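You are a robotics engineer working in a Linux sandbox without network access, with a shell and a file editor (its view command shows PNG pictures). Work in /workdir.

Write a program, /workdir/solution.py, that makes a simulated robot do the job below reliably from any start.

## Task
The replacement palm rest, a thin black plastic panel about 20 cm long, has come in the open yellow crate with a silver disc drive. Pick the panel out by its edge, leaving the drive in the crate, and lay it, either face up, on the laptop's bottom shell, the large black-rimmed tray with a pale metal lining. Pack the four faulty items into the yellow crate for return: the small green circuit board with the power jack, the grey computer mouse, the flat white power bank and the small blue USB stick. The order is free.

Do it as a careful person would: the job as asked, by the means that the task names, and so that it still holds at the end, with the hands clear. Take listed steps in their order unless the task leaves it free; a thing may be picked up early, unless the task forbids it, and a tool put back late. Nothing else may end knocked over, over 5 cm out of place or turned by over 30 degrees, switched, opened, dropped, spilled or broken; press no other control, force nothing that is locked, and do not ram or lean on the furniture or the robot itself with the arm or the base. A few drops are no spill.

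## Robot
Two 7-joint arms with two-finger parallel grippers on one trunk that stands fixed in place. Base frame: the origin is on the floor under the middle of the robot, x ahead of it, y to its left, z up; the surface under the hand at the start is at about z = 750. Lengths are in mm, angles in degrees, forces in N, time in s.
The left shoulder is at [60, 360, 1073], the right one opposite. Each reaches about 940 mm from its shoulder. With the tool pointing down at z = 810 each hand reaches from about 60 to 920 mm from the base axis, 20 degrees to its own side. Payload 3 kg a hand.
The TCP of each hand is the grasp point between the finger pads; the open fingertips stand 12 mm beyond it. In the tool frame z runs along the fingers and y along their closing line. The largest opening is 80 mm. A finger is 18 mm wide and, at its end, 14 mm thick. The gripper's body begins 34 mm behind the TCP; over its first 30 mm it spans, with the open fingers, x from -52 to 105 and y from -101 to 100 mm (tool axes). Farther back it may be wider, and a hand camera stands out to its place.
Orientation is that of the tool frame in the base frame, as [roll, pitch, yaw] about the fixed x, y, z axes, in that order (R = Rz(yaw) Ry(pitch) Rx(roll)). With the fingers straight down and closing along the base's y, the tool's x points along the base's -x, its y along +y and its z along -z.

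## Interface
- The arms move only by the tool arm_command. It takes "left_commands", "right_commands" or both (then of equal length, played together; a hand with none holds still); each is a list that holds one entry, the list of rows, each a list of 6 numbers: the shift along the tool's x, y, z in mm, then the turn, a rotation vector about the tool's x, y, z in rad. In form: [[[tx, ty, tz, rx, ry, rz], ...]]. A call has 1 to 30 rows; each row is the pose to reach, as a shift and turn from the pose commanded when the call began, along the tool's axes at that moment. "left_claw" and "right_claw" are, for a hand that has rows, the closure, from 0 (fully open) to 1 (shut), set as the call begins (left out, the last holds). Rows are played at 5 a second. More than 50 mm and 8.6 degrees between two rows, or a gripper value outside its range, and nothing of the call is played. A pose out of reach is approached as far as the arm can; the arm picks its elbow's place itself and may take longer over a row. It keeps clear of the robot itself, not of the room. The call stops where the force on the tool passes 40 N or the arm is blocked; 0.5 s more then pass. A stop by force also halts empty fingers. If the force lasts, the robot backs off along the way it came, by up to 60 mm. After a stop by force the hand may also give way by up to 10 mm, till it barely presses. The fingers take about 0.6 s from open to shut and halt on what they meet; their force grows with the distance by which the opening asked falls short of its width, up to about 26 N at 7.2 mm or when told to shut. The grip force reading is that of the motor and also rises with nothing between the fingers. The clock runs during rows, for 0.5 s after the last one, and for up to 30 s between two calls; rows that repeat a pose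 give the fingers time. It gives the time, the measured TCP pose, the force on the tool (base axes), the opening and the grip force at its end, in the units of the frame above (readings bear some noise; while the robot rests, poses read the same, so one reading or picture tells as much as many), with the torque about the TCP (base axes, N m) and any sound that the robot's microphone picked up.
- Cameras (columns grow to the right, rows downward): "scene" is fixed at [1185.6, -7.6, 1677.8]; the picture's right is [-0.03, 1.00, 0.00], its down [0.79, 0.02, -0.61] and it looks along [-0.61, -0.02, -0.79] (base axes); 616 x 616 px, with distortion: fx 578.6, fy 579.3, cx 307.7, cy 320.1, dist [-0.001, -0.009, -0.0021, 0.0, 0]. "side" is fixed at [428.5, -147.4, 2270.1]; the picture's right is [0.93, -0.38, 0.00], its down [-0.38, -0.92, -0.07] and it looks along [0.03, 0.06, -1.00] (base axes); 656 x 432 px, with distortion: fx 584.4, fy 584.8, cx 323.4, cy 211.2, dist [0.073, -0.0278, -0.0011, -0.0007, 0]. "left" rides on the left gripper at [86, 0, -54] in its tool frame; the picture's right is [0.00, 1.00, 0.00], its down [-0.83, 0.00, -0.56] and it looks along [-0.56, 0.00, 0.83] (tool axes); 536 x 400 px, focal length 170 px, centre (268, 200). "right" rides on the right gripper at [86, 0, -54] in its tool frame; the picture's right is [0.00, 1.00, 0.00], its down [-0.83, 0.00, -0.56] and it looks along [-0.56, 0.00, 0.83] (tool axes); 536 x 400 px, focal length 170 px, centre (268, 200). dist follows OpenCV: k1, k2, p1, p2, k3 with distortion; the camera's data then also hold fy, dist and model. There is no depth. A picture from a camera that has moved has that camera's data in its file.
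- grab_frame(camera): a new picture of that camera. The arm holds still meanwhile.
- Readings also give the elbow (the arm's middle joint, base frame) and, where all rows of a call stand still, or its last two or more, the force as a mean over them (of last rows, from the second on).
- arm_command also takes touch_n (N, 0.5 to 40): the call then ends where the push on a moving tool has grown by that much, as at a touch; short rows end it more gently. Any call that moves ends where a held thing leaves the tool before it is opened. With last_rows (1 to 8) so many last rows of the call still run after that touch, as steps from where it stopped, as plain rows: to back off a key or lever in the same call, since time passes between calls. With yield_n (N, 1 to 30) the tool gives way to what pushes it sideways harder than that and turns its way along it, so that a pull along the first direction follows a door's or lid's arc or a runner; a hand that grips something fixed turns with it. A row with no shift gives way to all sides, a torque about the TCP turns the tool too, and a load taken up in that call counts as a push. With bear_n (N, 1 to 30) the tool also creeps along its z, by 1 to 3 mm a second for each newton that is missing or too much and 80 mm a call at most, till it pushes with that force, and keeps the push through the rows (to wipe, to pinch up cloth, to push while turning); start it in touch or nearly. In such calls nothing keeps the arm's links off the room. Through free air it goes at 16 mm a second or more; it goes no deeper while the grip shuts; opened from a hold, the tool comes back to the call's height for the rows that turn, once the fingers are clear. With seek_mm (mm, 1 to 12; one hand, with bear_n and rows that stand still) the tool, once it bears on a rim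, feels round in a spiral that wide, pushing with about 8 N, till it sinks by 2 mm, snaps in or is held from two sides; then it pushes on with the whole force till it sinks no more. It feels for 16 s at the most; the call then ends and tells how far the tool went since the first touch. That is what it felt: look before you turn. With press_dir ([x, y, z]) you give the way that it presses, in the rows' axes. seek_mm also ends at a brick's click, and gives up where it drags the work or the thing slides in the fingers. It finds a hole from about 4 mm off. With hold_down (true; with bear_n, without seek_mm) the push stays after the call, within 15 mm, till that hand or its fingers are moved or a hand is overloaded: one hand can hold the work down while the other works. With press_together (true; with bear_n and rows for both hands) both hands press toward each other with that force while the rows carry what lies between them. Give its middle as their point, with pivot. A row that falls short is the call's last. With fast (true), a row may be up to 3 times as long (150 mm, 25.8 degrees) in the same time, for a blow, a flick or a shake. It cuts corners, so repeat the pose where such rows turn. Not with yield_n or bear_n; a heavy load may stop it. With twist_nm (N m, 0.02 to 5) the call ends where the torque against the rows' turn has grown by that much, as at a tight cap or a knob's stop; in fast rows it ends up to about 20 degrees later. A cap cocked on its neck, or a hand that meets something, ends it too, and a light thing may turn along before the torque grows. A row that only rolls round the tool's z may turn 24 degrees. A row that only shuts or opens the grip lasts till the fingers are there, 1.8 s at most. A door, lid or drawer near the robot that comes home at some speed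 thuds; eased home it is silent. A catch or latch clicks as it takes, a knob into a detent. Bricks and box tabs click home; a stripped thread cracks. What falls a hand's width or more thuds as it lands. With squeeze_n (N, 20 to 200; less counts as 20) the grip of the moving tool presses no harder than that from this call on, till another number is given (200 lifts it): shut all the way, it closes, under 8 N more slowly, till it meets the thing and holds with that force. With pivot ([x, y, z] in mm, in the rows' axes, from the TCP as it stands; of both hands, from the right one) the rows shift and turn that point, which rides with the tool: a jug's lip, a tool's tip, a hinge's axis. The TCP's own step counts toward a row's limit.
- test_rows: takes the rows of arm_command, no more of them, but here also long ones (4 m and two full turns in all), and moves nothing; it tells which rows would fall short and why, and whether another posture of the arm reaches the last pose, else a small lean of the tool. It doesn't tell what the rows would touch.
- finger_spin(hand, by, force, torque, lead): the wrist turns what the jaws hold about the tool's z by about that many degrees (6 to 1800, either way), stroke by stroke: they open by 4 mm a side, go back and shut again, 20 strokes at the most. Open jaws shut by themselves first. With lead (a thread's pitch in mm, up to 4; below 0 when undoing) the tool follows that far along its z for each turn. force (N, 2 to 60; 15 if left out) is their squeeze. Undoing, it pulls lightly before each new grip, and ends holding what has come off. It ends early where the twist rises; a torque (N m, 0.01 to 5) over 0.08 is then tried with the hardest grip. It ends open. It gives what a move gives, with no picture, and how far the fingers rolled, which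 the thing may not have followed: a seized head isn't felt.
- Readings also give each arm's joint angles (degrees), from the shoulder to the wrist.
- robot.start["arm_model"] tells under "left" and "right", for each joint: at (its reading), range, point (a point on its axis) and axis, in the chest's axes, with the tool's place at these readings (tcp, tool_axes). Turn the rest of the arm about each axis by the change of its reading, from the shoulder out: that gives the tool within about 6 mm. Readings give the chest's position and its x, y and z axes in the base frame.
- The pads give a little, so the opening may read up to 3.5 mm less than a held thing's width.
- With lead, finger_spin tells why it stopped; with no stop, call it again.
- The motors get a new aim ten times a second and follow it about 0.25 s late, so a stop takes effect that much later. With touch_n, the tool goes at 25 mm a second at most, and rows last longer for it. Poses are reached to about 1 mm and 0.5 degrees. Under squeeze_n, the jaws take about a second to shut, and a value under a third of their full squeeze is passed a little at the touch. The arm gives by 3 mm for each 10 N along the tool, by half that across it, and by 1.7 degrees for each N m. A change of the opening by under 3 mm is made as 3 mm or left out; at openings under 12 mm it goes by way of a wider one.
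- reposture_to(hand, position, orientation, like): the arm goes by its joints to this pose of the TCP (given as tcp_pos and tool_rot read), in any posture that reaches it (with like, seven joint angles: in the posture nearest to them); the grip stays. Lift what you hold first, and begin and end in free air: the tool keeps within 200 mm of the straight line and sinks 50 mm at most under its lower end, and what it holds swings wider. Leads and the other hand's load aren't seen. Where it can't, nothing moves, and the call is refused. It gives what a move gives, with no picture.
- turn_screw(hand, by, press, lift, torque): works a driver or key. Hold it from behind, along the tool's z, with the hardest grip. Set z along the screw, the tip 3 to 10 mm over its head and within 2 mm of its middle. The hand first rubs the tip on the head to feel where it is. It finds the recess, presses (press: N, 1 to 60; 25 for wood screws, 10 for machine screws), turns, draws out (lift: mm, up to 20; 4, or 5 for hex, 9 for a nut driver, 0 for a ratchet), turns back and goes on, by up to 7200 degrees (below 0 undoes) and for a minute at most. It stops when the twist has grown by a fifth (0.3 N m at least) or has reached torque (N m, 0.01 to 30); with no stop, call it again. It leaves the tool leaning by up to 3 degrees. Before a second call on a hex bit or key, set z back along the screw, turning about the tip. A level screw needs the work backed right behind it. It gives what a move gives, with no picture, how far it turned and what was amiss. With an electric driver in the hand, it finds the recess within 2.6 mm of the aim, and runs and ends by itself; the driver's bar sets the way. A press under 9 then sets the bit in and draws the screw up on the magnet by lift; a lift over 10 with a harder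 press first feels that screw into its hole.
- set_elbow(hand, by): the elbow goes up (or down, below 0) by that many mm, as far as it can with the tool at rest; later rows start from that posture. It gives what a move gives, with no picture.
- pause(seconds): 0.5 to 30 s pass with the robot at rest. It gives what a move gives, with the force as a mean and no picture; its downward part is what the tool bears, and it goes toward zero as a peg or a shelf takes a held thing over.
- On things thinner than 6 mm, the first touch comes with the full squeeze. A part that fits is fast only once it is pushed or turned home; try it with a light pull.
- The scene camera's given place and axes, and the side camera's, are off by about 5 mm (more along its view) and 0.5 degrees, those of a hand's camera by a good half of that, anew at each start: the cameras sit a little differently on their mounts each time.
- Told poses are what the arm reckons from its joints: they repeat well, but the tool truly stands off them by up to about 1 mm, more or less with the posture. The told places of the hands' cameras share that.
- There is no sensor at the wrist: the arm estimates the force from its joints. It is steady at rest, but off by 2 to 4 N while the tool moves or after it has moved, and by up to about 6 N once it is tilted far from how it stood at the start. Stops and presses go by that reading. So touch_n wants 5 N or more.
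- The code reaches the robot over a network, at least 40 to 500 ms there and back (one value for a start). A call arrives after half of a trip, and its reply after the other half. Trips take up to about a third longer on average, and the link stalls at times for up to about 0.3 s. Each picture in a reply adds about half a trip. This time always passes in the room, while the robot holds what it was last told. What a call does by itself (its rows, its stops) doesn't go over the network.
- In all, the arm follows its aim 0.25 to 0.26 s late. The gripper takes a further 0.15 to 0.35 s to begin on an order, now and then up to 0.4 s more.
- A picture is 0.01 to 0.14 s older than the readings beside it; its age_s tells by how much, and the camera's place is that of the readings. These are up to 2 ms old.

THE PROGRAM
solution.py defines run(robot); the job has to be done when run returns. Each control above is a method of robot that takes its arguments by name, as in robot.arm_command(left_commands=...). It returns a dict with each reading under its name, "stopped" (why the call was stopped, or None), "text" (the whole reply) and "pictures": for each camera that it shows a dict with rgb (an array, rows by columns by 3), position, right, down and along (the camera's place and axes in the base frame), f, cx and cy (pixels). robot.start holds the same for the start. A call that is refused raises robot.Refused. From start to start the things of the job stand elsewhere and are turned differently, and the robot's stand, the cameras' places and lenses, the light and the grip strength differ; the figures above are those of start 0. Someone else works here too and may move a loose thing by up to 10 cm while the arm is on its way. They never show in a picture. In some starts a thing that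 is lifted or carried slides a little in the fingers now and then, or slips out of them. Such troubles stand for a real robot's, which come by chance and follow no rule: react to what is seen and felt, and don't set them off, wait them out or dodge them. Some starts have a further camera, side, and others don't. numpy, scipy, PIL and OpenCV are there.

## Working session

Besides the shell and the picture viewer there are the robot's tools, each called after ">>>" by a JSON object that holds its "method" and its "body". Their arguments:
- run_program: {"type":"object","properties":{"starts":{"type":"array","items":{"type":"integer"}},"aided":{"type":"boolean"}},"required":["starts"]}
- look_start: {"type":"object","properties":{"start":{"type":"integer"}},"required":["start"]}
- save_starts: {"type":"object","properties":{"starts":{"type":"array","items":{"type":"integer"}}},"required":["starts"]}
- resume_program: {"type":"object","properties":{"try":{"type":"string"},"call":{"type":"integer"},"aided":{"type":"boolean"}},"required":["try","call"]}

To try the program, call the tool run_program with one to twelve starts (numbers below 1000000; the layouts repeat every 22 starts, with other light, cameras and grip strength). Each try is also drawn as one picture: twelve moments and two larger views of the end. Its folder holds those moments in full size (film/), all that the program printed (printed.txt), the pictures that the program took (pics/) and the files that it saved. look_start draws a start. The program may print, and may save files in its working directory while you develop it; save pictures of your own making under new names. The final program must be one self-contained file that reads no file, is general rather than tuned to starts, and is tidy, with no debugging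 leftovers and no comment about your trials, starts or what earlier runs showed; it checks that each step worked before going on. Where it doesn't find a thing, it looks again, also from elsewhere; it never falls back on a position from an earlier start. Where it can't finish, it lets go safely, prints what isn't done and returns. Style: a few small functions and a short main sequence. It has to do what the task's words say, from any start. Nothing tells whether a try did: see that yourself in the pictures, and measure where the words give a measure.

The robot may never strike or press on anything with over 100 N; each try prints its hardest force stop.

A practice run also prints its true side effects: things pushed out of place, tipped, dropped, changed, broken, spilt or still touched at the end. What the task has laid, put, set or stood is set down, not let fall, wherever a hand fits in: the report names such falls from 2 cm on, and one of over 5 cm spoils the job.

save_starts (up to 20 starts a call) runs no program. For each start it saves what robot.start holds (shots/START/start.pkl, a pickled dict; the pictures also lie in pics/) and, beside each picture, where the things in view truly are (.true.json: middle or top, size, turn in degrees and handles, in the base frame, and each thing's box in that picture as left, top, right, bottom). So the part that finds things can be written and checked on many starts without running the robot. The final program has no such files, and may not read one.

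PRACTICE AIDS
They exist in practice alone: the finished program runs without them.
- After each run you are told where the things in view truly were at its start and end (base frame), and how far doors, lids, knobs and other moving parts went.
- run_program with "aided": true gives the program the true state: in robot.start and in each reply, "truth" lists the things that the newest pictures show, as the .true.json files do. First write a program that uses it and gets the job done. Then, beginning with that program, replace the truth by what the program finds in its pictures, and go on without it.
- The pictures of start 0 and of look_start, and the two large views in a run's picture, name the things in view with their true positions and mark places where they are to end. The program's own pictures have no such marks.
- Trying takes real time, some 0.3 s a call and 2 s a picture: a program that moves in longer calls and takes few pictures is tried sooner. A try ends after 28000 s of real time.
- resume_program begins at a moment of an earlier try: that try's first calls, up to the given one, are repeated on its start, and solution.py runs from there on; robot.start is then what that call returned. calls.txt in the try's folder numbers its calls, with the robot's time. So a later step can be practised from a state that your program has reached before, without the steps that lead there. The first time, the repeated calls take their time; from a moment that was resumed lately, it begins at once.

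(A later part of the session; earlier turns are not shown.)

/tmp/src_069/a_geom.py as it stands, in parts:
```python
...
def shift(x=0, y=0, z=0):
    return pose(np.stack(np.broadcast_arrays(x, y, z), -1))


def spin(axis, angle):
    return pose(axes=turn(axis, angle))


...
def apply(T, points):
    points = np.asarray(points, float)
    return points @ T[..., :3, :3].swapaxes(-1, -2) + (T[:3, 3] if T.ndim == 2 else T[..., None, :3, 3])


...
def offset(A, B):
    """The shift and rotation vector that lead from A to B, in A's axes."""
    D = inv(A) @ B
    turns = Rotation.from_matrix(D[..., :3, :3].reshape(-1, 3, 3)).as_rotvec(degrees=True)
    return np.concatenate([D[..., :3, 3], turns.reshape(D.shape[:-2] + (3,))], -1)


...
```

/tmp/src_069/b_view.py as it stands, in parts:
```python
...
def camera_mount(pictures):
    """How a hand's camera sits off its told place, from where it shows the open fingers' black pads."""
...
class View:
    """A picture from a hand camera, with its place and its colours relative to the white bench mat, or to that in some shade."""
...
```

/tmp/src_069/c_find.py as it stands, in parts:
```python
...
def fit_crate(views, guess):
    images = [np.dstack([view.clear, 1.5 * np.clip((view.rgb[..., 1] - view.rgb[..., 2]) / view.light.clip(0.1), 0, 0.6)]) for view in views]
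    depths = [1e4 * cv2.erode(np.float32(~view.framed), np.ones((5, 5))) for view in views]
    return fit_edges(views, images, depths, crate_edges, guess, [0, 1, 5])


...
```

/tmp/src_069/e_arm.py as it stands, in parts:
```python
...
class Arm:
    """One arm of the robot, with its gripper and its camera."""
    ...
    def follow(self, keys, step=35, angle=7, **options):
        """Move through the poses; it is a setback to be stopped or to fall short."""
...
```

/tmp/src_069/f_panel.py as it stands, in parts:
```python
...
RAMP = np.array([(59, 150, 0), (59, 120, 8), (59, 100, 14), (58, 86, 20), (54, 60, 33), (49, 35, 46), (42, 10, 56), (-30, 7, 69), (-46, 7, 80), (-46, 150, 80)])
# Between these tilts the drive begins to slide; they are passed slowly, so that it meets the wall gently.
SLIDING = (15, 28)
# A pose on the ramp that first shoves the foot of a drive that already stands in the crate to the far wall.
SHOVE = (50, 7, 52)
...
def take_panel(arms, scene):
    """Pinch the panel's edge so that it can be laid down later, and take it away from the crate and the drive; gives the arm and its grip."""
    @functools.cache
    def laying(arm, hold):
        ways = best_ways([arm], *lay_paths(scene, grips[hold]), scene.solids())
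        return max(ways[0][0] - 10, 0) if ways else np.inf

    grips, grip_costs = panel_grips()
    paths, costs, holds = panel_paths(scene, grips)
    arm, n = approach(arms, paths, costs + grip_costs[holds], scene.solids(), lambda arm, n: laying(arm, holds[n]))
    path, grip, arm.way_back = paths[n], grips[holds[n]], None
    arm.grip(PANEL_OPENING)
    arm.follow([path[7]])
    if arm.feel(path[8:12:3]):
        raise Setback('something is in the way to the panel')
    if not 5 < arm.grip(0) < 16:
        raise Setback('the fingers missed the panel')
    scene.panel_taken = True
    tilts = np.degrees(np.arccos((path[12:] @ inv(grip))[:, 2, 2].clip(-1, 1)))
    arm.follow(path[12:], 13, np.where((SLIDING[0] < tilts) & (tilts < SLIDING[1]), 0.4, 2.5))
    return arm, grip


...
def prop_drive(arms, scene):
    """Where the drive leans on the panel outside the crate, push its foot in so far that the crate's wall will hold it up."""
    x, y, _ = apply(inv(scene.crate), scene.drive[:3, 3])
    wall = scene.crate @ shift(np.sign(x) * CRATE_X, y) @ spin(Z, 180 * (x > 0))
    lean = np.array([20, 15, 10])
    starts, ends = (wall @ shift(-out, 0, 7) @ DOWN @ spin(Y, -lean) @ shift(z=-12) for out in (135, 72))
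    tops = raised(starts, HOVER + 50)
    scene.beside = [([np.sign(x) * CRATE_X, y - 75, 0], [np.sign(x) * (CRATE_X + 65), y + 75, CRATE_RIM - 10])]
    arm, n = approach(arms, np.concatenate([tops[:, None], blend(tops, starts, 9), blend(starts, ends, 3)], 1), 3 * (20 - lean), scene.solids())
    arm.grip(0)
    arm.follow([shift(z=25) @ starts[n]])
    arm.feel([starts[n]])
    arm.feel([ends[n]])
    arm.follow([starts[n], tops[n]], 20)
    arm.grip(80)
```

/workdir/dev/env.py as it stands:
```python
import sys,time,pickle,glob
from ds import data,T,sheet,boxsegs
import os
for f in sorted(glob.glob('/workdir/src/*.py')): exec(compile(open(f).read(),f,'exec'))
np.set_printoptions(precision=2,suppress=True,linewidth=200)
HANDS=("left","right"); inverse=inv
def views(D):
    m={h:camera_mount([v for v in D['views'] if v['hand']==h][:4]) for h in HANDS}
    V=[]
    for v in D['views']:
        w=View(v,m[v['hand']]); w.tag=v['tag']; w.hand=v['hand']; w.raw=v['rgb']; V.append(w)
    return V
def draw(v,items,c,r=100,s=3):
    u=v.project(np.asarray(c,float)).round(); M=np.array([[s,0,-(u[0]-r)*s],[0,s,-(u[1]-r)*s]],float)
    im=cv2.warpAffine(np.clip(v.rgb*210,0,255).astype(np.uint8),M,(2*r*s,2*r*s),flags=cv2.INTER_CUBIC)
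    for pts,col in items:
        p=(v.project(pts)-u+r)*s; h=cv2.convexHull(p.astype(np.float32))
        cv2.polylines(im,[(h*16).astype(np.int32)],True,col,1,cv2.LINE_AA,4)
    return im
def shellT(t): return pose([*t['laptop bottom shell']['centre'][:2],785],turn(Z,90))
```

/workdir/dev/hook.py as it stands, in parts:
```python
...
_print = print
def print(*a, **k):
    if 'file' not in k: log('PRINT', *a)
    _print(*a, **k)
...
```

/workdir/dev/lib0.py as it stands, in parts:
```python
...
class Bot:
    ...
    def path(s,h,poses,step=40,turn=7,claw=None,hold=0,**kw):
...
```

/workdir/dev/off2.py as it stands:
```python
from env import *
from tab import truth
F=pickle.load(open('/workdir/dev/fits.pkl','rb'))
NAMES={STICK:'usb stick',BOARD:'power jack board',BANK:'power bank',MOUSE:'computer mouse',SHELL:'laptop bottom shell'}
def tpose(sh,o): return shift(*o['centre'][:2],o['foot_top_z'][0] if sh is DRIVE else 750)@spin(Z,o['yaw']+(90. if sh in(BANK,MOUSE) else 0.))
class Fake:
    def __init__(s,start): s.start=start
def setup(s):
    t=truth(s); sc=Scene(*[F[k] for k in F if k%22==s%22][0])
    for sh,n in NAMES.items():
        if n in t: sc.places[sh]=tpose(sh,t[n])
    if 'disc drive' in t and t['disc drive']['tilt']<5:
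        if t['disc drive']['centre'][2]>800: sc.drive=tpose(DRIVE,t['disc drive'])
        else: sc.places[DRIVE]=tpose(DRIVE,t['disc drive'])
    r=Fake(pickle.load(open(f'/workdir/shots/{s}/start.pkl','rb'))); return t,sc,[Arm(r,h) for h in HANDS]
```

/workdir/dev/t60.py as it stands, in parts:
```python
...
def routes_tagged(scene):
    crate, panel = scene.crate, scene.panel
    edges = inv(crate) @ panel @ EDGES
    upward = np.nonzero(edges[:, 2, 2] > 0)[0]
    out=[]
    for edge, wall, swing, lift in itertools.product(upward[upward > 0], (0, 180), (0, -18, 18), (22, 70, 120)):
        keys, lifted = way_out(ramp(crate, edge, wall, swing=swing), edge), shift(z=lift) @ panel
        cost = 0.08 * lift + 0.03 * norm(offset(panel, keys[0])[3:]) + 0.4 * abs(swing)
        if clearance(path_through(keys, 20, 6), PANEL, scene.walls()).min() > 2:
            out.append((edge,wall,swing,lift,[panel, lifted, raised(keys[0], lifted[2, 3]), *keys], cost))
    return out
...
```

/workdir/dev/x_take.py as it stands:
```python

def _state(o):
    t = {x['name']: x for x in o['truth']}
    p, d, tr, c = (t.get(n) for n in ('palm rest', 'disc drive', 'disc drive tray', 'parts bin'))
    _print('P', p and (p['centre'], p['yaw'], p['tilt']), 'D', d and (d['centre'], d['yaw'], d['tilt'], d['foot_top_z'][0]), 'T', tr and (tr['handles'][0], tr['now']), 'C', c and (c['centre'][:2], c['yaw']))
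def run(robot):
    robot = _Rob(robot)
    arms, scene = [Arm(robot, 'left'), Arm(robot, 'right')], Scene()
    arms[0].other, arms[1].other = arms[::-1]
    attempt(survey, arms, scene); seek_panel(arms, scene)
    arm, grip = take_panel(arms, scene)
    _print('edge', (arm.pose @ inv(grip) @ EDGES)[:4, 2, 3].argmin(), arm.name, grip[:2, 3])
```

```bash
cd /workdir/dev; cat > track.py <<'E'
from env import *
import json
def load(run,name):
    j=json.load(open(f'/workdir/runs/{run}/pics/{name}.json')); j['rgb']=cv2.imread(f'/workdir/runs/{run}/pics/{name}.png')[:,:,::-1].copy(); return j
def pics(run): return sorted(os.path.basename(f)[:-4] for f in glob.glob(f'/workdir/runs/{run}/pics/*.png') if 'left' in f or 'right' in f)
def mounts(run): return {h:camera_mount([load(run,n) for n in pics(run) if h in n][:4]) for h in HANDS}
if __name__=='__main__':
    run=sys.argv[1]; C=shift(*map(float,sys.argv[2:4]),750)@spin(Z,float(sys.argv[4])); M=mounts(run); C0=C
    for n in pics(run)[8:]:
        v=View(load(run,n),M[n[4:]])
        try: c,s=fit_crate([v],C)
        except Exception as e: continue
        if s>12: print(n,offset(C0,c)[[0,1,5]].round(1),round(s)); C=c
E
python3 track.py 069_start258 490 7 13; sed -n 76,190p ../runs/069_start258/calls.txt | awk '{printf "%s:%s%s ", $1,$2,($4=="grab_frame"?"G":"")}'
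```

```text
025_right [-1.6  1.2 -0.5] 36
028_right [-1.9  1.  -0.4] 39
031_right [-1.6  1.7 -0. ] 27
036_left [ 1.3  2.4 -0. ] 34
040_left [0.2 0.8 0. ] 39
043_left [-2.  -1.  -0.4] 39
046_left [ 4.5 -0.3 -1. ] 15
051_right [-1.3  0.6 -0.7] 14
073_right [3.  1.7 0.1] 19
077_right [-4.1  1.5  0.4] 21
079_right [ 5.6  0.7 -0.4] 15
085_left [18.4  1.9 -0.1] 31
088_left [16.8  1.1  0.7] 38
091_left [16.1  0.4  0.8] 37
093_left [22.7  1.5  0.7] 15
099_right [15.6  1.7 -0.3] 14
123_right [18.4  0.8  1.4] 27
128_left [21.5  1.5  1.4] 44
131_left [19.   0.3  1.4] 48
133_left [19.1 -0.9  1.4] 47
136_left [18.9 -0.4  1.5] 50
138_left [19.2  1.   1.1] 45
140_left [20.4 -1.3  1.8] 32
151_left [17.3  0.8  1. ] 46
159_left [18.1  0.1  1.4] 43
161_left [21.8  1.6  1.6] 14
173_right [19. -0.  1.] 50
180_right [18.9 -0.   1.1] 52
186_left [19.1 -0.9  1.5] 20
197_right [18.1  0.4  1.2] 23
207_right [17.9  0.7  1. ] 43
209_right [20.1  5.3  0.7] 13
218_right [17.   0.2  1.2] 27
227_right [17.7  1.   1. ] 43
76:164.0G 77:172.1 78:175.8 79:180.9 80:184.2 81:186.0 82:189.3 83:191.6 84:195.7 85:196.9 86:200.1 87:202.0 88:204.7 89:207.8 90:211.3 91:214.7 92:217.7 93:221.8 94:226.8 95:227.0G 96:229.9 97:234.0 98:238.4 99:238.7G 100:239.9 101:242.4 102:242.7G 103:245.2 104:245.6G 105:248.7 106:248.9G 107:253.9 108:254.2G 109:258.0 110:258.2G 111:265.7 112:268.2 113:268.5G 114:271.0 115:272.9 116:275.5 117:279.3 118:283.1 119:283.4G 120:289.9 121:292.3 122:294.8 123:297.4 124:298.6 125:300.0 126:300.3G 127:306.5 128:306.7G 129:311.2 130:315.3 131:320.6 132:323.0 133:323.2G 134:325.7 135:327.8 136:330.2 137:334.7 138:335.0G 139:340.9 140:343.1 141:345.5 142:347.8 143:349.2 144:350.4 145:350.6G 146:353.8 147:357.6 148:358.7 149:361.7 150:362.0G 151:366.5 152:368.9 153:372.4 154:374.0 155:376.3 156:376.5G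 157:378.8 158:381.1 159:385.7 160:385.9G 161:390.9 162:394.9 163:396.2 164:398.5 165:401.6 166:403.5 167:404.5 168:405.7 169:405.9G 170:410.1 171:410.3G 172:412.7 173:414.8 174:415.1G 175:418.2 176:420.5 177:424.3 178:428.1 179:428.4G 180:434.6 181:435.6 182:437.9 183:440.3 184:442.6 185:443.8 186:444.7 187:445.0G 188:448.0 189:452.2 
```

```bash
cd /workdir; sed -n 30,70p runs/069_start256/calls.txt | awk '{printf "%s:%s%s ", $1,$2,($4=="grab_frame"?"G":($4=="reposture_to"?"R":""))}'; cat > dev/x_noop.py <<'E'

def run(robot):
    o = robot.grab_frame(camera='scene')
    for t in o['truth']:
        if 'drive' in t['name'] or t['name'] in ('palm rest', 'parts bin'): _print(t['name'], t['centre'], t.get('yaw'), t.get('tilt'), t.get('now'))
    _print({k: v for k, v in o.items() if 'tcp' in k or 'rot' in k})
E
./mk src/*.py dev/hook.py dev/x_noop.py; ls runs/069_start256/pics | grep png | tr '\n' ' '; cat dev/x_rep.py dev/mkrep.py
```

```text
30:48.9 31:51.3 32:51.4G 33:54.5 34:54.6G 35:65.9 36:69.7 37:72.0 38:74.8 39:78.2 40:80.5 41:85.9 42:91.3 43:96.6 44:102.1 45:103.0 46:105.9 47:107.4 48:110.0 49:112.5 50:117.2 51:121.2 52:122.6 53:123.8 54:123.8G 55:126.4 56:131.1 57:135.2 58:135.3G 59:136.2 60:138.5 61:138.6G 62:140.9 63:140.9G 64:143.0 65:143.1G 66:145.8 67:150.5 68:154.7 69:154.7G 70:159.3 000_left.png 000_right.png 000_scene.png 000_side.png 005_left.png 007_left.png 011_left.png 016_right.png 018_right.png 022_right.png 025_right.png 028_right.png 031_right.png 036_left.png 040_left.png 043_left.png 073_left.png 078_right.png 082_right.png 084_right.png 086_right.png 091_left.png 098_right.png 104_right.png 112_right.png 117_left.png 121_left.png 127_left.png 135_left.png 137_left.png 141_left.png 151_left.png 154_left.png 160_left.png 168_left.png 172_right.png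 179_left.png 184_left.png 193_left.png 
def _state(o):
    t = {x['name']: x for x in o['truth']}
    p, d, tr, c, b = (t.get(n) for n in ('palm rest', 'disc drive', 'disc drive tray', 'parts bin', 'disc drive eject button'))
    _print('P', p and (p['centre'], p['yaw'], p['tilt']), 'D', d and (d['centre'], d['yaw'], d['tilt'], d['foot_top_z'][0]), 'T', tr and (tr['handles'][0], tr['now']), 'C', c and (c['centre'][:2], c['yaw']), b and (b['centre'], b['now']))
ROWS = [[-0.6814482294429354, -0.21719821950898677, 1.2347103755847684, -0.028458756810530315, -0.004592215132789741, -0.01956930152994321], [-1.382734945794482, -2.2297714323772198, 2.425931618816435, -0.05864859769462719, -0.004544763636918274, -0.037091967625368163], [-2.0840216621460286, -4.242344645245339, 3.617152862048073, -0.08883870659446345, -0.00449636977134021, -0.054614169423675994], [-2.7853083784975183, -6.254917858113458, 4.808374105279739, -0.11902908365503002, -0.004447032964802251, -0.07213590663325334], [-3.8181561748171475, -8.893505388519088, 6.564496458174858, -0.15173562832830448, -0.004392519739616033, -0.09111726386213193], [-4.851003971136777, -11.532092918924604, 8.320618811069949, -0.1844424883207915, -0.004336897598120095, -0.11009807470100641], [-5.883851767456463, -14.170680449330007, 10.076741163965039, -0.21714966407797867, -0.004280164895060459, -0.1290783383262313], [-7.102857318821236, -16.69388130644677, 12.15247608701435, -0.2498571561366555, -0.004222319663739432, -0.14805805375571984], [-8.321862870185953, -19.217082163563646, 14.22821101006366, -0.28256496512546575, -0.0041633596139936, -0.16703721984793424], [-9.540868421550726, -21.740283020680522, 16.30394593311297, -0.31527309176555374, -0.0041032821298341345, -0.186015835300709], [-11.245373081689593, -23.925483054689494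, 19.213423974194825, -0.3479815368713103, -0.004042084266744601, -0.20499389864990586], [-12.949877741828402, -26.11068308869835, 22.12290201527668, -0.3806903013512139, -0.0039797627486308895, -0.22397140826789666], [-14.654382401967382, -28.295883122707096, 25.032380056358562, -0.4133993862087755, -0.0039163139644167715, -0.2429483623618714], [-16.527001651897024, -30.285450568733722, 28.23097116244338, -0.446108792543583, -0.0038517339642786036, -0.2619247589719685], [-18.399620901826836, -32.27501801476035, 31.429562268528173, -0.4788185215524516, -0.0037860184555107523, -0.28090059596922257], [-20.272240151756534, -34.264585460786975, 34.62815337461299, -0.5115285745306795, -0.003719162798013981, -0.29987587105332575], [-21.90742105530495, -34.26803934525424, 37.43025666806162, -0.536690375069899, -0.0036669564053609673, -0.3144718525880253], [-23.54260195885331, -34.27149322972173, 40.23235996151027, -0.561852368806207, -0.00361407000552114, -0.329067498972321], [-25.177782862401727, -34.27494711418922, 43.034463254958894, -0.5870145564512542, -0.0035605010556908965, -0.34366280894668744], [-26.898758573799455, -34.125445776966444, 45.98438922044909, -0.6121769387530419, -0.003506246884742228, -0.3582577811882902], [-28.619734285197353, -33.975944439743444, 48.93431518593934, -0.6373395164963962, -0.003451304691524994, -0.37285241431014415], [-30.340709996595194, -33.82644310252067, 51.88424115142959, -0.6625022905034681, -0.0033956715430783382, -0.3874467068602279]]
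def run(robot):
    _state(robot.start) if 'truth' in robot.start and robot.start['truth'] else 0
    arms = [Arm(robot, 'left'), Arm(robot, 'right')]
    arms[1].follow([viewpoints(np.array([413, -141, 880.]), 200, 35, 110)])
    _state(robot.grab_frame(camera='right'))
    o = robot.arm_command(left_commands=[ROWS[:9]])
    _state(robot.grab_frame(camera='scene'))
import pickle,sys
C=pickle.load(open(f'/workdir/runs/{sys.argv[1]}/calls.pkl','rb'))
n=int(sys.argv[2]); rows=C[n][1]['left_commands'][0]
open('/workdir/dev/x_rep.py','w').write('''
def _state(o):
    t = {x['name']: x for x in o['truth']}
    p, d, tr, c, b = (t.get(n) for n in ('palm rest', 'disc drive', 'disc drive tray', 'parts bin', 'disc drive eject button'))
    _print('P', p and (p['centre'], p['yaw'], p['tilt']), 'D', d and (d['centre'], d['yaw'], d['tilt'], d['foot_top_z'][0]), 'T', tr and (tr['handles'][0], tr['now']), 'C', c and (c['centre'][:2], c['yaw']), b and (b['centre'], b['now']))
ROWS = %r
def run(robot):
    _state(robot.start) if 'truth' in robot.start and robot.start['truth'] else 0
    o = robot.arm_command(left_commands=[ROWS[:%s]])
    _state(robot.grab_frame(camera='scene'))
'''%(rows,sys.argv[3]))
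s=open('/workdir/dev/x_rep.py').read()
s=s.replace("    o = robot.arm_command","""    arms = [Arm(robot, 'left'), Arm(robot, 'right')]
    arms[1].follow([viewpoints(np.array([413, -141, 880.]), 200, 35, 110)])
    _state(robot.grab_frame(camera='right'))
    o = robot.arm_command""")
open('/workdir/dev/x_rep.py','w').write(s)
```

View /workdir/runs/069_start256/film.png

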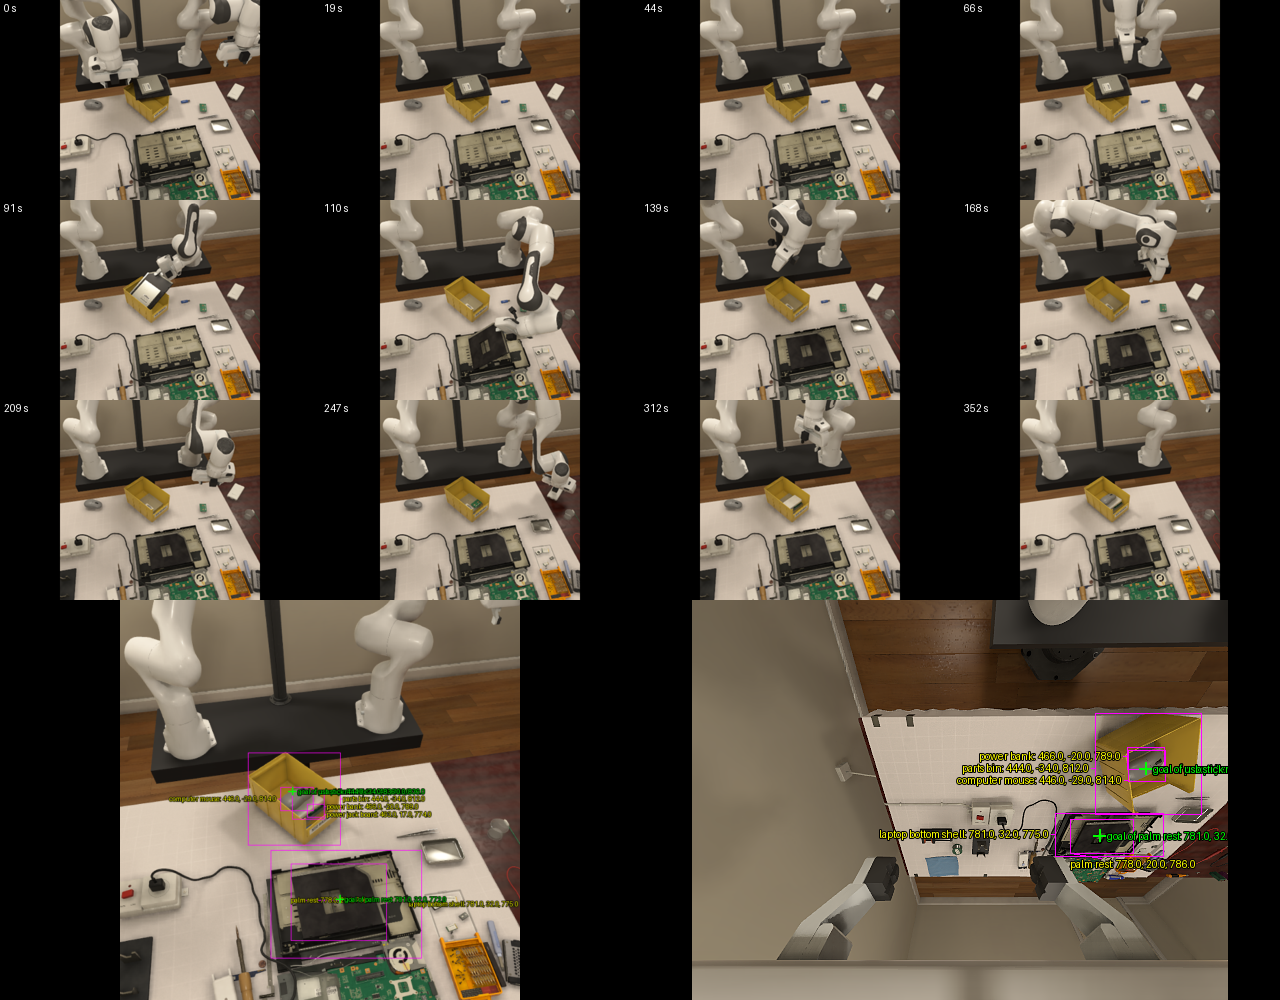

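>>> {"method": "resume_program", "body": {"try": "069_start256", "call": 42, "aided": true}}

```text
start 256: the program ran to its end; ended at 91 s after 1 calls; force stops 0; side effects: palm rest is still touched; picture: runs/070_start256/film.png
truly, at the start (base frame, mm): palm rest middle [410.0, 0.0, 881.0], turned 180.0 degrees; laptop bottom shell middle [781.0, 33.0, 775.0], turned 90.0 degrees; power bank middle [448.0, 549.0, 757.0], turned 44.0 degrees; parts bin middle [446.0, -38.0, 812.0], turned 124.0 degrees; power jack board middle [536.0, 293.0, 757.0], turned -14.0 degrees; computer mouse middle [380.0, -364.0, 769.0], turned -21.0 degrees; usb stick middle [461.0, 204.0, 754.0], turned 92.0 degrees; disc drive eject button middle [427.0, -73.0, 890.0], slid to -0.0 (shut 0.0, open 2.0); disc drive tray middle [402.0, -19.0, 889.0], slid to 0.0 (shut 0.0, open 95.0); disc drive middle [406.0, -8.0, 890.0], turned -173.0 degrees; soldering iron cord middle [782.0, -227.0, 777.0]; tweezers leg middle [602.0, 303.0, 754.0], turned to -0.0 degrees (shut 0.0, open 6.0); tweezers middle [608.0, 306.0, 754.0], turned 90.0 degrees; soldering iron plug middle [665.0, -420.0, 807.0], turned 90.0 degrees; steel parts dish middle [680.0, 350.0, 759.0], turned 86.0 degrees; small plastic cup middle [650.0, 530.0, 772.0], turned 90.0 degrees
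truly, at the end (base frame, mm): palm rest middle [426.0, -8.0, 874.0], turned -146.0 degrees; laptop bottom shell middle [781.0, 33.0, 775.0], turned 90.0 degrees; power bank middle [448.0, 549.0, 757.0], turned 44.0 degrees; parts bin middle [447.0, -39.0, 812.0], turned 124.0 degrees; power jack board middle [536.0, 293.0, 757.0], turned -14.0 degrees; computer mouse middle [380.0, -364.0, 769.0], turned -21.0 degrees; usb stick middle [461.0, 204.0, 754.0], turned 92.0 degrees; disc drive middle [452.0, -39.0, 866.0], turned -146.0 degrees; disc drive tray middle [455.0, -53.0, 859.0], slid to 4.5 (shut 0.0, open 95.0); tweezers middle [608.0, 306.0, 754.0], turned 90.0 degrees; tweezers leg middle [602.0, 303.0, 754.0], turned to -0.0 degrees (shut 0.0, open 6.0)
truly, parts that move: disc drive eject button slides from 0 (shut) to 2 (open) mm: -0 at the start, -0 to 0.2 on the way, 0.2 at the end; disc drive tray slides from 0 (shut) to 95 (open) mm: 0 at the start, 0 to 4.5 on the way, 4.5 at the end; tweezers leg turns from 0 (shut) to 6 (open) degrees: -0 at the start, -0 to -0 on the way, -0 at the end; bench socket switch turns from -14 (shut) to 14 (open) degrees: -14 at the start, -14 to -14 on the way, -14 at the end
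palm rest [426.0, -8.0, 874.0] -146.0 23 None
parts bin [447.0, -39.0, 812.0] 124.0 0 None
disc drive [452.0, -39.0, 866.0] -146.0 23 None
disc drive tray [455.0, -53.0, 859.0] None None 4.5
disc drive eject button [499.0, -87.0, 838.0] None None 0.2
{}
```

>>> {"method": "resume_program", "body": {"try": "069_start256", "call": 43, "aided": true}}

```text
start 256: the program ran to its end; ended at 97 s after 1 calls; force stops 0; side effects: palm rest is still touched; picture: runs/071_start256/film.png
truly, at the start (base frame, mm): palm rest middle [410.0, 0.0, 881.0], turned 180.0 degrees; laptop bottom shell middle [781.0, 33.0, 775.0], turned 90.0 degrees; power bank middle [448.0, 549.0, 757.0], turned 44.0 degrees; parts bin middle [446.0, -38.0, 812.0], turned 124.0 degrees; power jack board middle [536.0, 293.0, 757.0], turned -14.0 degrees; computer mouse middle [380.0, -364.0, 769.0], turned -21.0 degrees; usb stick middle [461.0, 204.0, 754.0], turned 92.0 degrees; disc drive eject button middle [427.0, -73.0, 890.0], slid to -0.0 (shut 0.0, open 2.0); disc drive tray middle [402.0, -19.0, 889.0], slid to 0.0 (shut 0.0, open 95.0); disc drive middle [406.0, -8.0, 890.0], turned -173.0 degrees; soldering iron cord middle [782.0, -227.0, 777.0]; tweezers leg middle [602.0, 303.0, 754.0], turned to -0.0 degrees (shut 0.0, open 6.0); tweezers middle [608.0, 306.0, 754.0], turned 90.0 degrees; soldering iron plug middle [665.0, -420.0, 807.0], turned 90.0 degrees; steel parts dish middle [680.0, 350.0, 759.0], turned 86.0 degrees; small plastic cup middle [650.0, 530.0, 772.0], turned 90.0 degrees
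truly, at the end (base frame, mm): palm rest middle [441.0, -29.0, 849.0], turned -146.0 degrees; laptop bottom shell middle [781.0, 33.0, 775.0], turned 90.0 degrees; power bank middle [448.0, 549.0, 757.0], turned 44.0 degrees; parts bin middle [448.0, -41.0, 812.0], turned 123.0 degrees; power jack board middle [536.0, 293.0, 757.0], turned -14.0 degrees; computer mouse middle [380.0, -364.0, 769.0], turned -21.0 degrees; usb stick middle [461.0, 204.0, 754.0], turned 92.0 degrees; disc drive middle [464.0, -57.0, 815.0], turned -147.0 degrees; disc drive tray middle [464.0, -66.0, 803.0], slid to 4.0 (shut 0.0, open 95.0); tweezers middle [608.0, 306.0, 754.0], turned 90.0 degrees; tweezers leg middle [602.0, 303.0, 754.0], turned to -0.0 degrees (shut 0.0, open 6.0); laptop display middle [796.0, 19.0, 758.0], turned 90.0 degrees
truly, parts that move: disc drive eject button slides from 0 (shut) to 2 (open) mm: -0 at the start, -0 to -0 on the way, -0 at the end; disc drive tray slides from 0 (shut) to 95 (open) mm: 0 at the start, 0 to 4.5 on the way, 4 at the end; tweezers leg turns from 0 (shut) to 6 (open) degrees: -0 at the start, -0 to -0 on the way, -0 at the end
palm rest [441.0, -29.0, 849.0] -146.0 56 None
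parts bin [448.0, -41.0, 812.0] 123.0 0 None
disc drive [464.0, -57.0, 815.0] -147.0 54 None
disc drive tray [464.0, -66.0, 803.0] None None 4.0
{}
```

```bash
cd /workdir; for r in $(ls runs); do f=runs/$r/log.txt; [ -f $f ] || continue; if grep -q 'TRAY disc drive tray' $f; then echo "== $r"; grep -e 'truth moved palm rest' -e 'truth moved disc drive \[' -e TRAY $f | sed 's/  */ /g' | cut -d' ' -f4- | head -6 | cut -c1-110; fi; done | tail -75
```

```text
== 028_start78
#47 truth moved disc drive [414.0, -54.0, 816.0] -> [413.0, -47.0, 810.0] -175.0 51
#47 TRAY disc drive tray 0.8
#50 truth moved palm rest [781.0, 53.0, 1039.0] -> [781.0, 55.0, 883.0] 180.0 140
#51 truth moved palm rest [781.0, 55.0, 883.0] -> [781.0, 57.0, 839.0] -179.0 143
#52 truth moved palm rest [781.0, 57.0, 839.0] -> [780.0, 52.0, 819.0] -178.0 152
#53 truth moved palm rest [780.0, 52.0, 819.0] -> [778.0, 49.0, 781.0] -180.0 178
== 034_start167
#42 truth moved palm rest [360.0, -50.0, 882.0] -> [399.0, -40.0, 880.0] -151.0 14
#42 truth moved disc drive [356.0, -58.0, 890.0] -> [398.0, -47.0, 891.0] -144.0 14
#43 truth moved palm rest [399.0, -40.0, 880.0] -> [389.0, -25.0, 854.0] -151.0 65
#43 truth moved disc drive [398.0, -47.0, 891.0] -> [354.0, 18.0, 808.0] -151.0 53
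#46 truth moved palm rest [740.0, -12.0, 1055.0] -> [743.0, -13.0, 871.0] -91.0 150
#47 truth moved palm rest [743.0, -13.0, 871.0] -> [742.0, -14.0, 824.0] -91.0 151
== 057_start46
#41 truth moved palm rest [360.0, -50.0, 881.0] -> [375.0, -78.0, 883.0] -152.0 12
#41 truth moved disc drive [356.0, -58.0, 890.0] -> [376.0, -88.0, 890.0] -145.0 12
#42 truth moved palm rest [375.0, -78.0, 883.0] -> [390.0, -104.0, 849.0] -152.0 56
#42 truth moved disc drive [376.0, -88.0, 890.0] -> [409.0, -135.0, 815.0] -152.0 54
#42 TRAY disc drive tray 4.0
#43 truth moved disc drive [409.0, -135.0, 815.0] -> [394.0, -109.0, 760.0] -152.0 0
```

>>> {"method": "resume_program", "body": {"try": "069_start256", "call": 41, "aided": true}}

```text
start 256: the program ran to its end; ended at 86 s after 1 calls; force stops 0; side effects: palm rest is still touched; picture: runs/072_start256/film.png
truly, at the start (base frame, mm): palm rest middle [410.0, 0.0, 881.0], turned 180.0 degrees; laptop bottom shell middle [781.0, 33.0, 775.0], turned 90.0 degrees; power bank middle [448.0, 549.0, 757.0], turned 44.0 degrees; parts bin middle [446.0, -38.0, 812.0], turned 124.0 degrees; power jack board middle [536.0, 293.0, 757.0], turned -14.0 degrees; computer mouse middle [380.0, -364.0, 769.0], turned -21.0 degrees; usb stick middle [461.0, 204.0, 754.0], turned 92.0 degrees; disc drive eject button middle [427.0, -73.0, 890.0], slid to -0.0 (shut 0.0, open 2.0); disc drive tray middle [402.0, -19.0, 889.0], slid to 0.0 (shut 0.0, open 95.0); disc drive middle [406.0, -8.0, 890.0], turned -173.0 degrees; soldering iron cord middle [782.0, -227.0, 777.0]; tweezers leg middle [602.0, 303.0, 754.0], turned to -0.0 degrees (shut 0.0, open 6.0); tweezers middle [608.0, 306.0, 754.0],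 turned 90.0 degrees; soldering iron plug middle [665.0, -420.0, 807.0], turned 90.0 degrees; steel parts dish middle [680.0, 350.0, 759.0], turned 86.0 degrees; small plastic cup middle [650.0, 530.0, 772.0], turned 90.0 degrees
truly, at the end (base frame, mm): palm rest middle [423.0, -3.0, 886.0], turned -146.0 degrees; laptop bottom shell middle [781.0, 33.0, 775.0], turned 90.0 degrees; power bank middle [448.0, 549.0, 757.0], turned 44.0 degrees; parts bin middle [446.0, -38.0, 812.0], turned 124.0 degrees; power jack board middle [536.0, 293.0, 757.0], turned -14.0 degrees; computer mouse middle [380.0, -364.0, 769.0], turned -21.0 degrees; usb stick middle [461.0, 204.0, 754.0], turned 92.0 degrees; disc drive middle [425.0, -13.0, 894.0], turned -139.0 degrees; disc drive tray middle [428.0, -24.0, 891.0], slid to 0.0 (shut 0.0, open 95.0); tweezers middle [608.0, 306.0, 754.0], turned 90.0 degrees; tweezers leg middle [602.0, 303.0, 754.0], turned to -0.0 degrees (shut 0.0, open 6.0)
truly, parts that move: disc drive eject button slides from 0 (shut) to 2 (open) mm: -0 at the start, -0 to -0 on the way, -0 at the end; disc drive tray slides from 0 (shut) to 95 (open) mm: 0 at the start, 0 to 0 on the way, 0 at the end; tweezers leg turns from 0 (shut) to 6 (open) degrees: -0 at the start, -0 to -0 on the way, -0 at the end; bench socket switch turns from -14 (shut) to 14 (open) degrees: -14 at the start, -14 to -14 on the way, -14 at the end
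palm rest [423.0, -3.0, 887.0] -146.0 10 None
parts bin [446.0, -38.0, 812.0] 124.0 0 None
disc drive [425.0, -13.0, 894.0] -139.0 10 None
disc drive tray [428.0, -24.0, 891.0] None None 0.0
disc drive eject button [478.0, -55.0, 883.0] None None -0.0
{}
```

```bash
cd /workdir; cat > dev/x_step.py <<'E'

C = shift(446, -38, 750) @ spin(Z, 124 + 180)
def _state(o, tag=''):
    t = {x['name']: x for x in o['truth']}
    p, d, tr, c, b = (t.get(n) for n in ('palm rest', 'disc drive', 'disc drive tray', 'parts bin', 'disc drive eject button'))
    _print(tag, 'P', p and (p['tilt'], p['yaw']), 'D', d and (apply(inv(C), d['centre']).round(), d['yaw']), 'T', tr and tr['now'], 'B', b and b['now'], 'C', apply(inv(C), c['centre'])[0].round(1))
def key(t, skew=0):
    a, h = (np.interp(t, RAMP[:7, 2], RAMP[:7, i]) for i in (0, 1))
    return C @ shift(a - 1.5 * abs(skew), 0, h + 0.6 * abs(skew)) @ spin(Z, skew) @ spin(Y, t)
def run(robot):
    arm = Arm(robot, 'left'); arm.claw = 0
    _state(robot.grab_frame(camera='scene'))
    G = inv(key(10)) @ arm.pose
    for t in (13, 15, 16, 17, 18, 19, 20, 21, 22, 23, 24, 26, 28, 31):
        arm.follow([key(t) @ G], 13, 0.5); _state(arm.state, t)
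E
./mk src/*.py dev/hook.py dev/x_step.py
```

```text
(no output)
```

>>> {"method": "resume_program", "body": {"try": "069_start256", "call": 41, "aided": true}}

```text
start 256: the program ran to its end; ended at 104 s after 15 calls; force stops 0; side effects: palm rest is still touched; picture: runs/073_start256/film.png
truly, at the start (base frame, mm): palm rest middle [410.0, 0.0, 881.0], turned 180.0 degrees; laptop bottom shell middle [781.0, 33.0, 775.0], turned 90.0 degrees; power bank middle [448.0, 549.0, 757.0], turned 44.0 degrees; parts bin middle [446.0, -38.0, 812.0], turned 124.0 degrees; power jack board middle [536.0, 293.0, 757.0], turned -14.0 degrees; computer mouse middle [380.0, -364.0, 769.0], turned -21.0 degrees; usb stick middle [461.0, 204.0, 754.0], turned 92.0 degrees; disc drive eject button middle [427.0, -73.0, 890.0], slid to -0.0 (shut 0.0, open 2.0); disc drive tray middle [402.0, -19.0, 889.0], slid to 0.0 (shut 0.0, open 95.0); disc drive middle [406.0, -8.0, 890.0], turned -173.0 degrees; soldering iron cord middle [782.0, -227.0, 777.0]; tweezers leg middle [602.0, 303.0, 754.0], turned to -0.0 degrees (shut 0.0, open 6.0); tweezers middle [608.0, 306.0, 754.0], turned 90.0 degrees; soldering iron plug middle [665.0, -420.0, 807.0], turned 90.0 degrees; steel parts dish middle [680.0, 350.0, 759.0], turned 86.0 degrees; small plastic cup middle [650.0, 530.0, 772.0], turned 90.0 degrees
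truly, at the end (base frame, mm): palm rest middle [430.0, -11.0, 872.0], turned -146.0 degrees; laptop bottom shell middle [781.0, 33.0, 775.0], turned 90.0 degrees; power bank middle [448.0, 549.0, 757.0], turned 44.0 degrees; parts bin middle [447.0, -39.0, 812.0], turned 124.0 degrees; power jack board middle [536.0, 293.0, 757.0], turned -14.0 degrees; computer mouse middle [380.0, -364.0, 769.0], turned -21.0 degrees; usb stick middle [461.0, 204.0, 754.0], turned 92.0 degrees; disc drive middle [456.0, -46.0, 856.0], turned -146.0 degrees; disc drive tray middle [456.0, -55.0, 849.0], slid to 0.0 (shut 0.0, open 95.0); tweezers middle [608.0, 306.0, 754.0], turned 90.0 degrees; tweezers leg middle [602.0, 303.0, 754.0], turned to -0.0 degrees (shut 0.0, open 6.0)
truly, parts that move: disc drive eject button slides from 0 (shut) to 2 (open) mm: -0 at the start, -0 to -0 on the way, -0 at the end; disc drive tray slides from 0 (shut) to 95 (open) mm: 0 at the start, 0 to 0 on the way, 0 at the end; tweezers leg turns from 0 (shut) to 6 (open) degrees: -0 at the start, -0 to -0 on the way, -0 at the end
 P (10, -146.0) D (array([-32.,  -3., 144.]), -139.0) T 0.0 B None C 0.0
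13 P (14, -146.0) D (array([-30.,  -4., 138.]), -139.0) T 0.0 B None C 0.0
15 P (15, -146.0) D (array([-28.,  -3., 136.]), -139.0) T 0.0 B None C 0.0
16 P (16, -146.0) D (array([-29.,  -3., 136.]), -139.0) T 0.0 B None C 0.0
17 P (17, -146.0) D (array([-26.,  -3., 133.]), -139.0) T 0.0 B None C 0.0
18 P (18, -146.0) D (array([-19.,  -3., 131.]), -139.0) T 0.0 B None C 0.0
19 P (19, -146.0) D (array([  6.,   2., 121.]), -146.0) T 0.0 B None C 0.0
20 P (21, -146.0) D (array([  7.,   3., 119.]), -146.0) T 0.0 B None C 0.0
21 P (21, -146.0) D (array([  7.,   4., 119.]), -146.0) T 0.0 B None C 0.8
22 P (22, -146.0) D (array([  7.,   4., 118.]), -146.0) T 0.0 B None C 0.8
23 P (24, -146.0) D (array([  7.,   4., 116.]), -146.0) T 0.0 B None C 0.8
24 P (24, -146.0) D (array([  8.,   3., 115.]), -146.0) T 0.0 B None C 0.8
26 P (26, -146.0) D (array([  9.,   2., 113.]), -146.0) T 0.0 B None C 0.8
28 P (29, -146.0) D (array([ 10.,   3., 109.]), -146.0) T 0.0 B None C 0.8
31 P (31, -146.0) D (array([ 12.,   4., 106.]), -146.0) T 0.0 B None C 1.4
```

```bash
cd /workdir/dev; sed -i 's/clearance(path_through(keys, 20, 6), PANEL/clearance(path_through(keys[:6], 20, 6), PANEL/' t60.py; (for k in "0 2 4" "14 21"; do python3 t60.py $k > /tmp/t60_${k%% *}.txt 2>&1 & done; wait); cat /tmp/t60_0.txt /tmp/t60_14.txt
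```

```text
 0 | e1  26.0 r grip [ 45. -90.] | e2 none | e3  32.4 l grip [-45.  90.]
 2 | e1 none | e2  40.9 r grip [78. 75.] | e3  18.6 l grip [15. 90.]
 4 | e1 none | e2 none | e3  38.0 l grip [ 0. 90.]
14 | e1 none | e2 none | e3  22.7 l grip [-30.  90.]
21 | e1 none | e2 none | e3   9.7 l grip [ 0. 90.]
```

```bash
cd /workdir; python3 - <<'E'
p='src/f_panel.py'; s=open(p).read()
a="""# Between these tilts the drive begins to slide; they are passed slowly, so that it meets the wall gently.
SLIDING = (15, 28)
"""
b="""# Between these tilts the drive begins to slide. If its eject button leads they are passed very slowly, to meet the wall gently.
SLIDING = (15, 22)
"""
assert a in s; s=s.replace(a,b)
a="""    tilts = np.degrees(np.arccos((path[12:] @ inv(grip))[:, 2, 2].clip(-1, 1)))
    arm.follow(path[12:], 13, np.where((SLIDING[0] < tilts) & (tilts < SLIDING[1]), 0.4, 2.5))
"""
b="""    tilts = np.degrees(np.arcsin((path[12:] @ inv(grip))[:, 2, 1].clip(-1, 1)))
    arm.follow(path[12:], 13, np.where((SLIDING[0] < tilts) & (tilts < SLIDING[1]), 0.06, 2))
"""
assert a in s; s=s.replace(a,b)
a="for out in (135, 72))"
b="for out in (135, 77))"
assert a in s; s=s.replace(a,b)
open(p,'w').write(s)
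E
./mk src/*.py dev/hook.py dev/x_take.py
```

```text
(no output)
```

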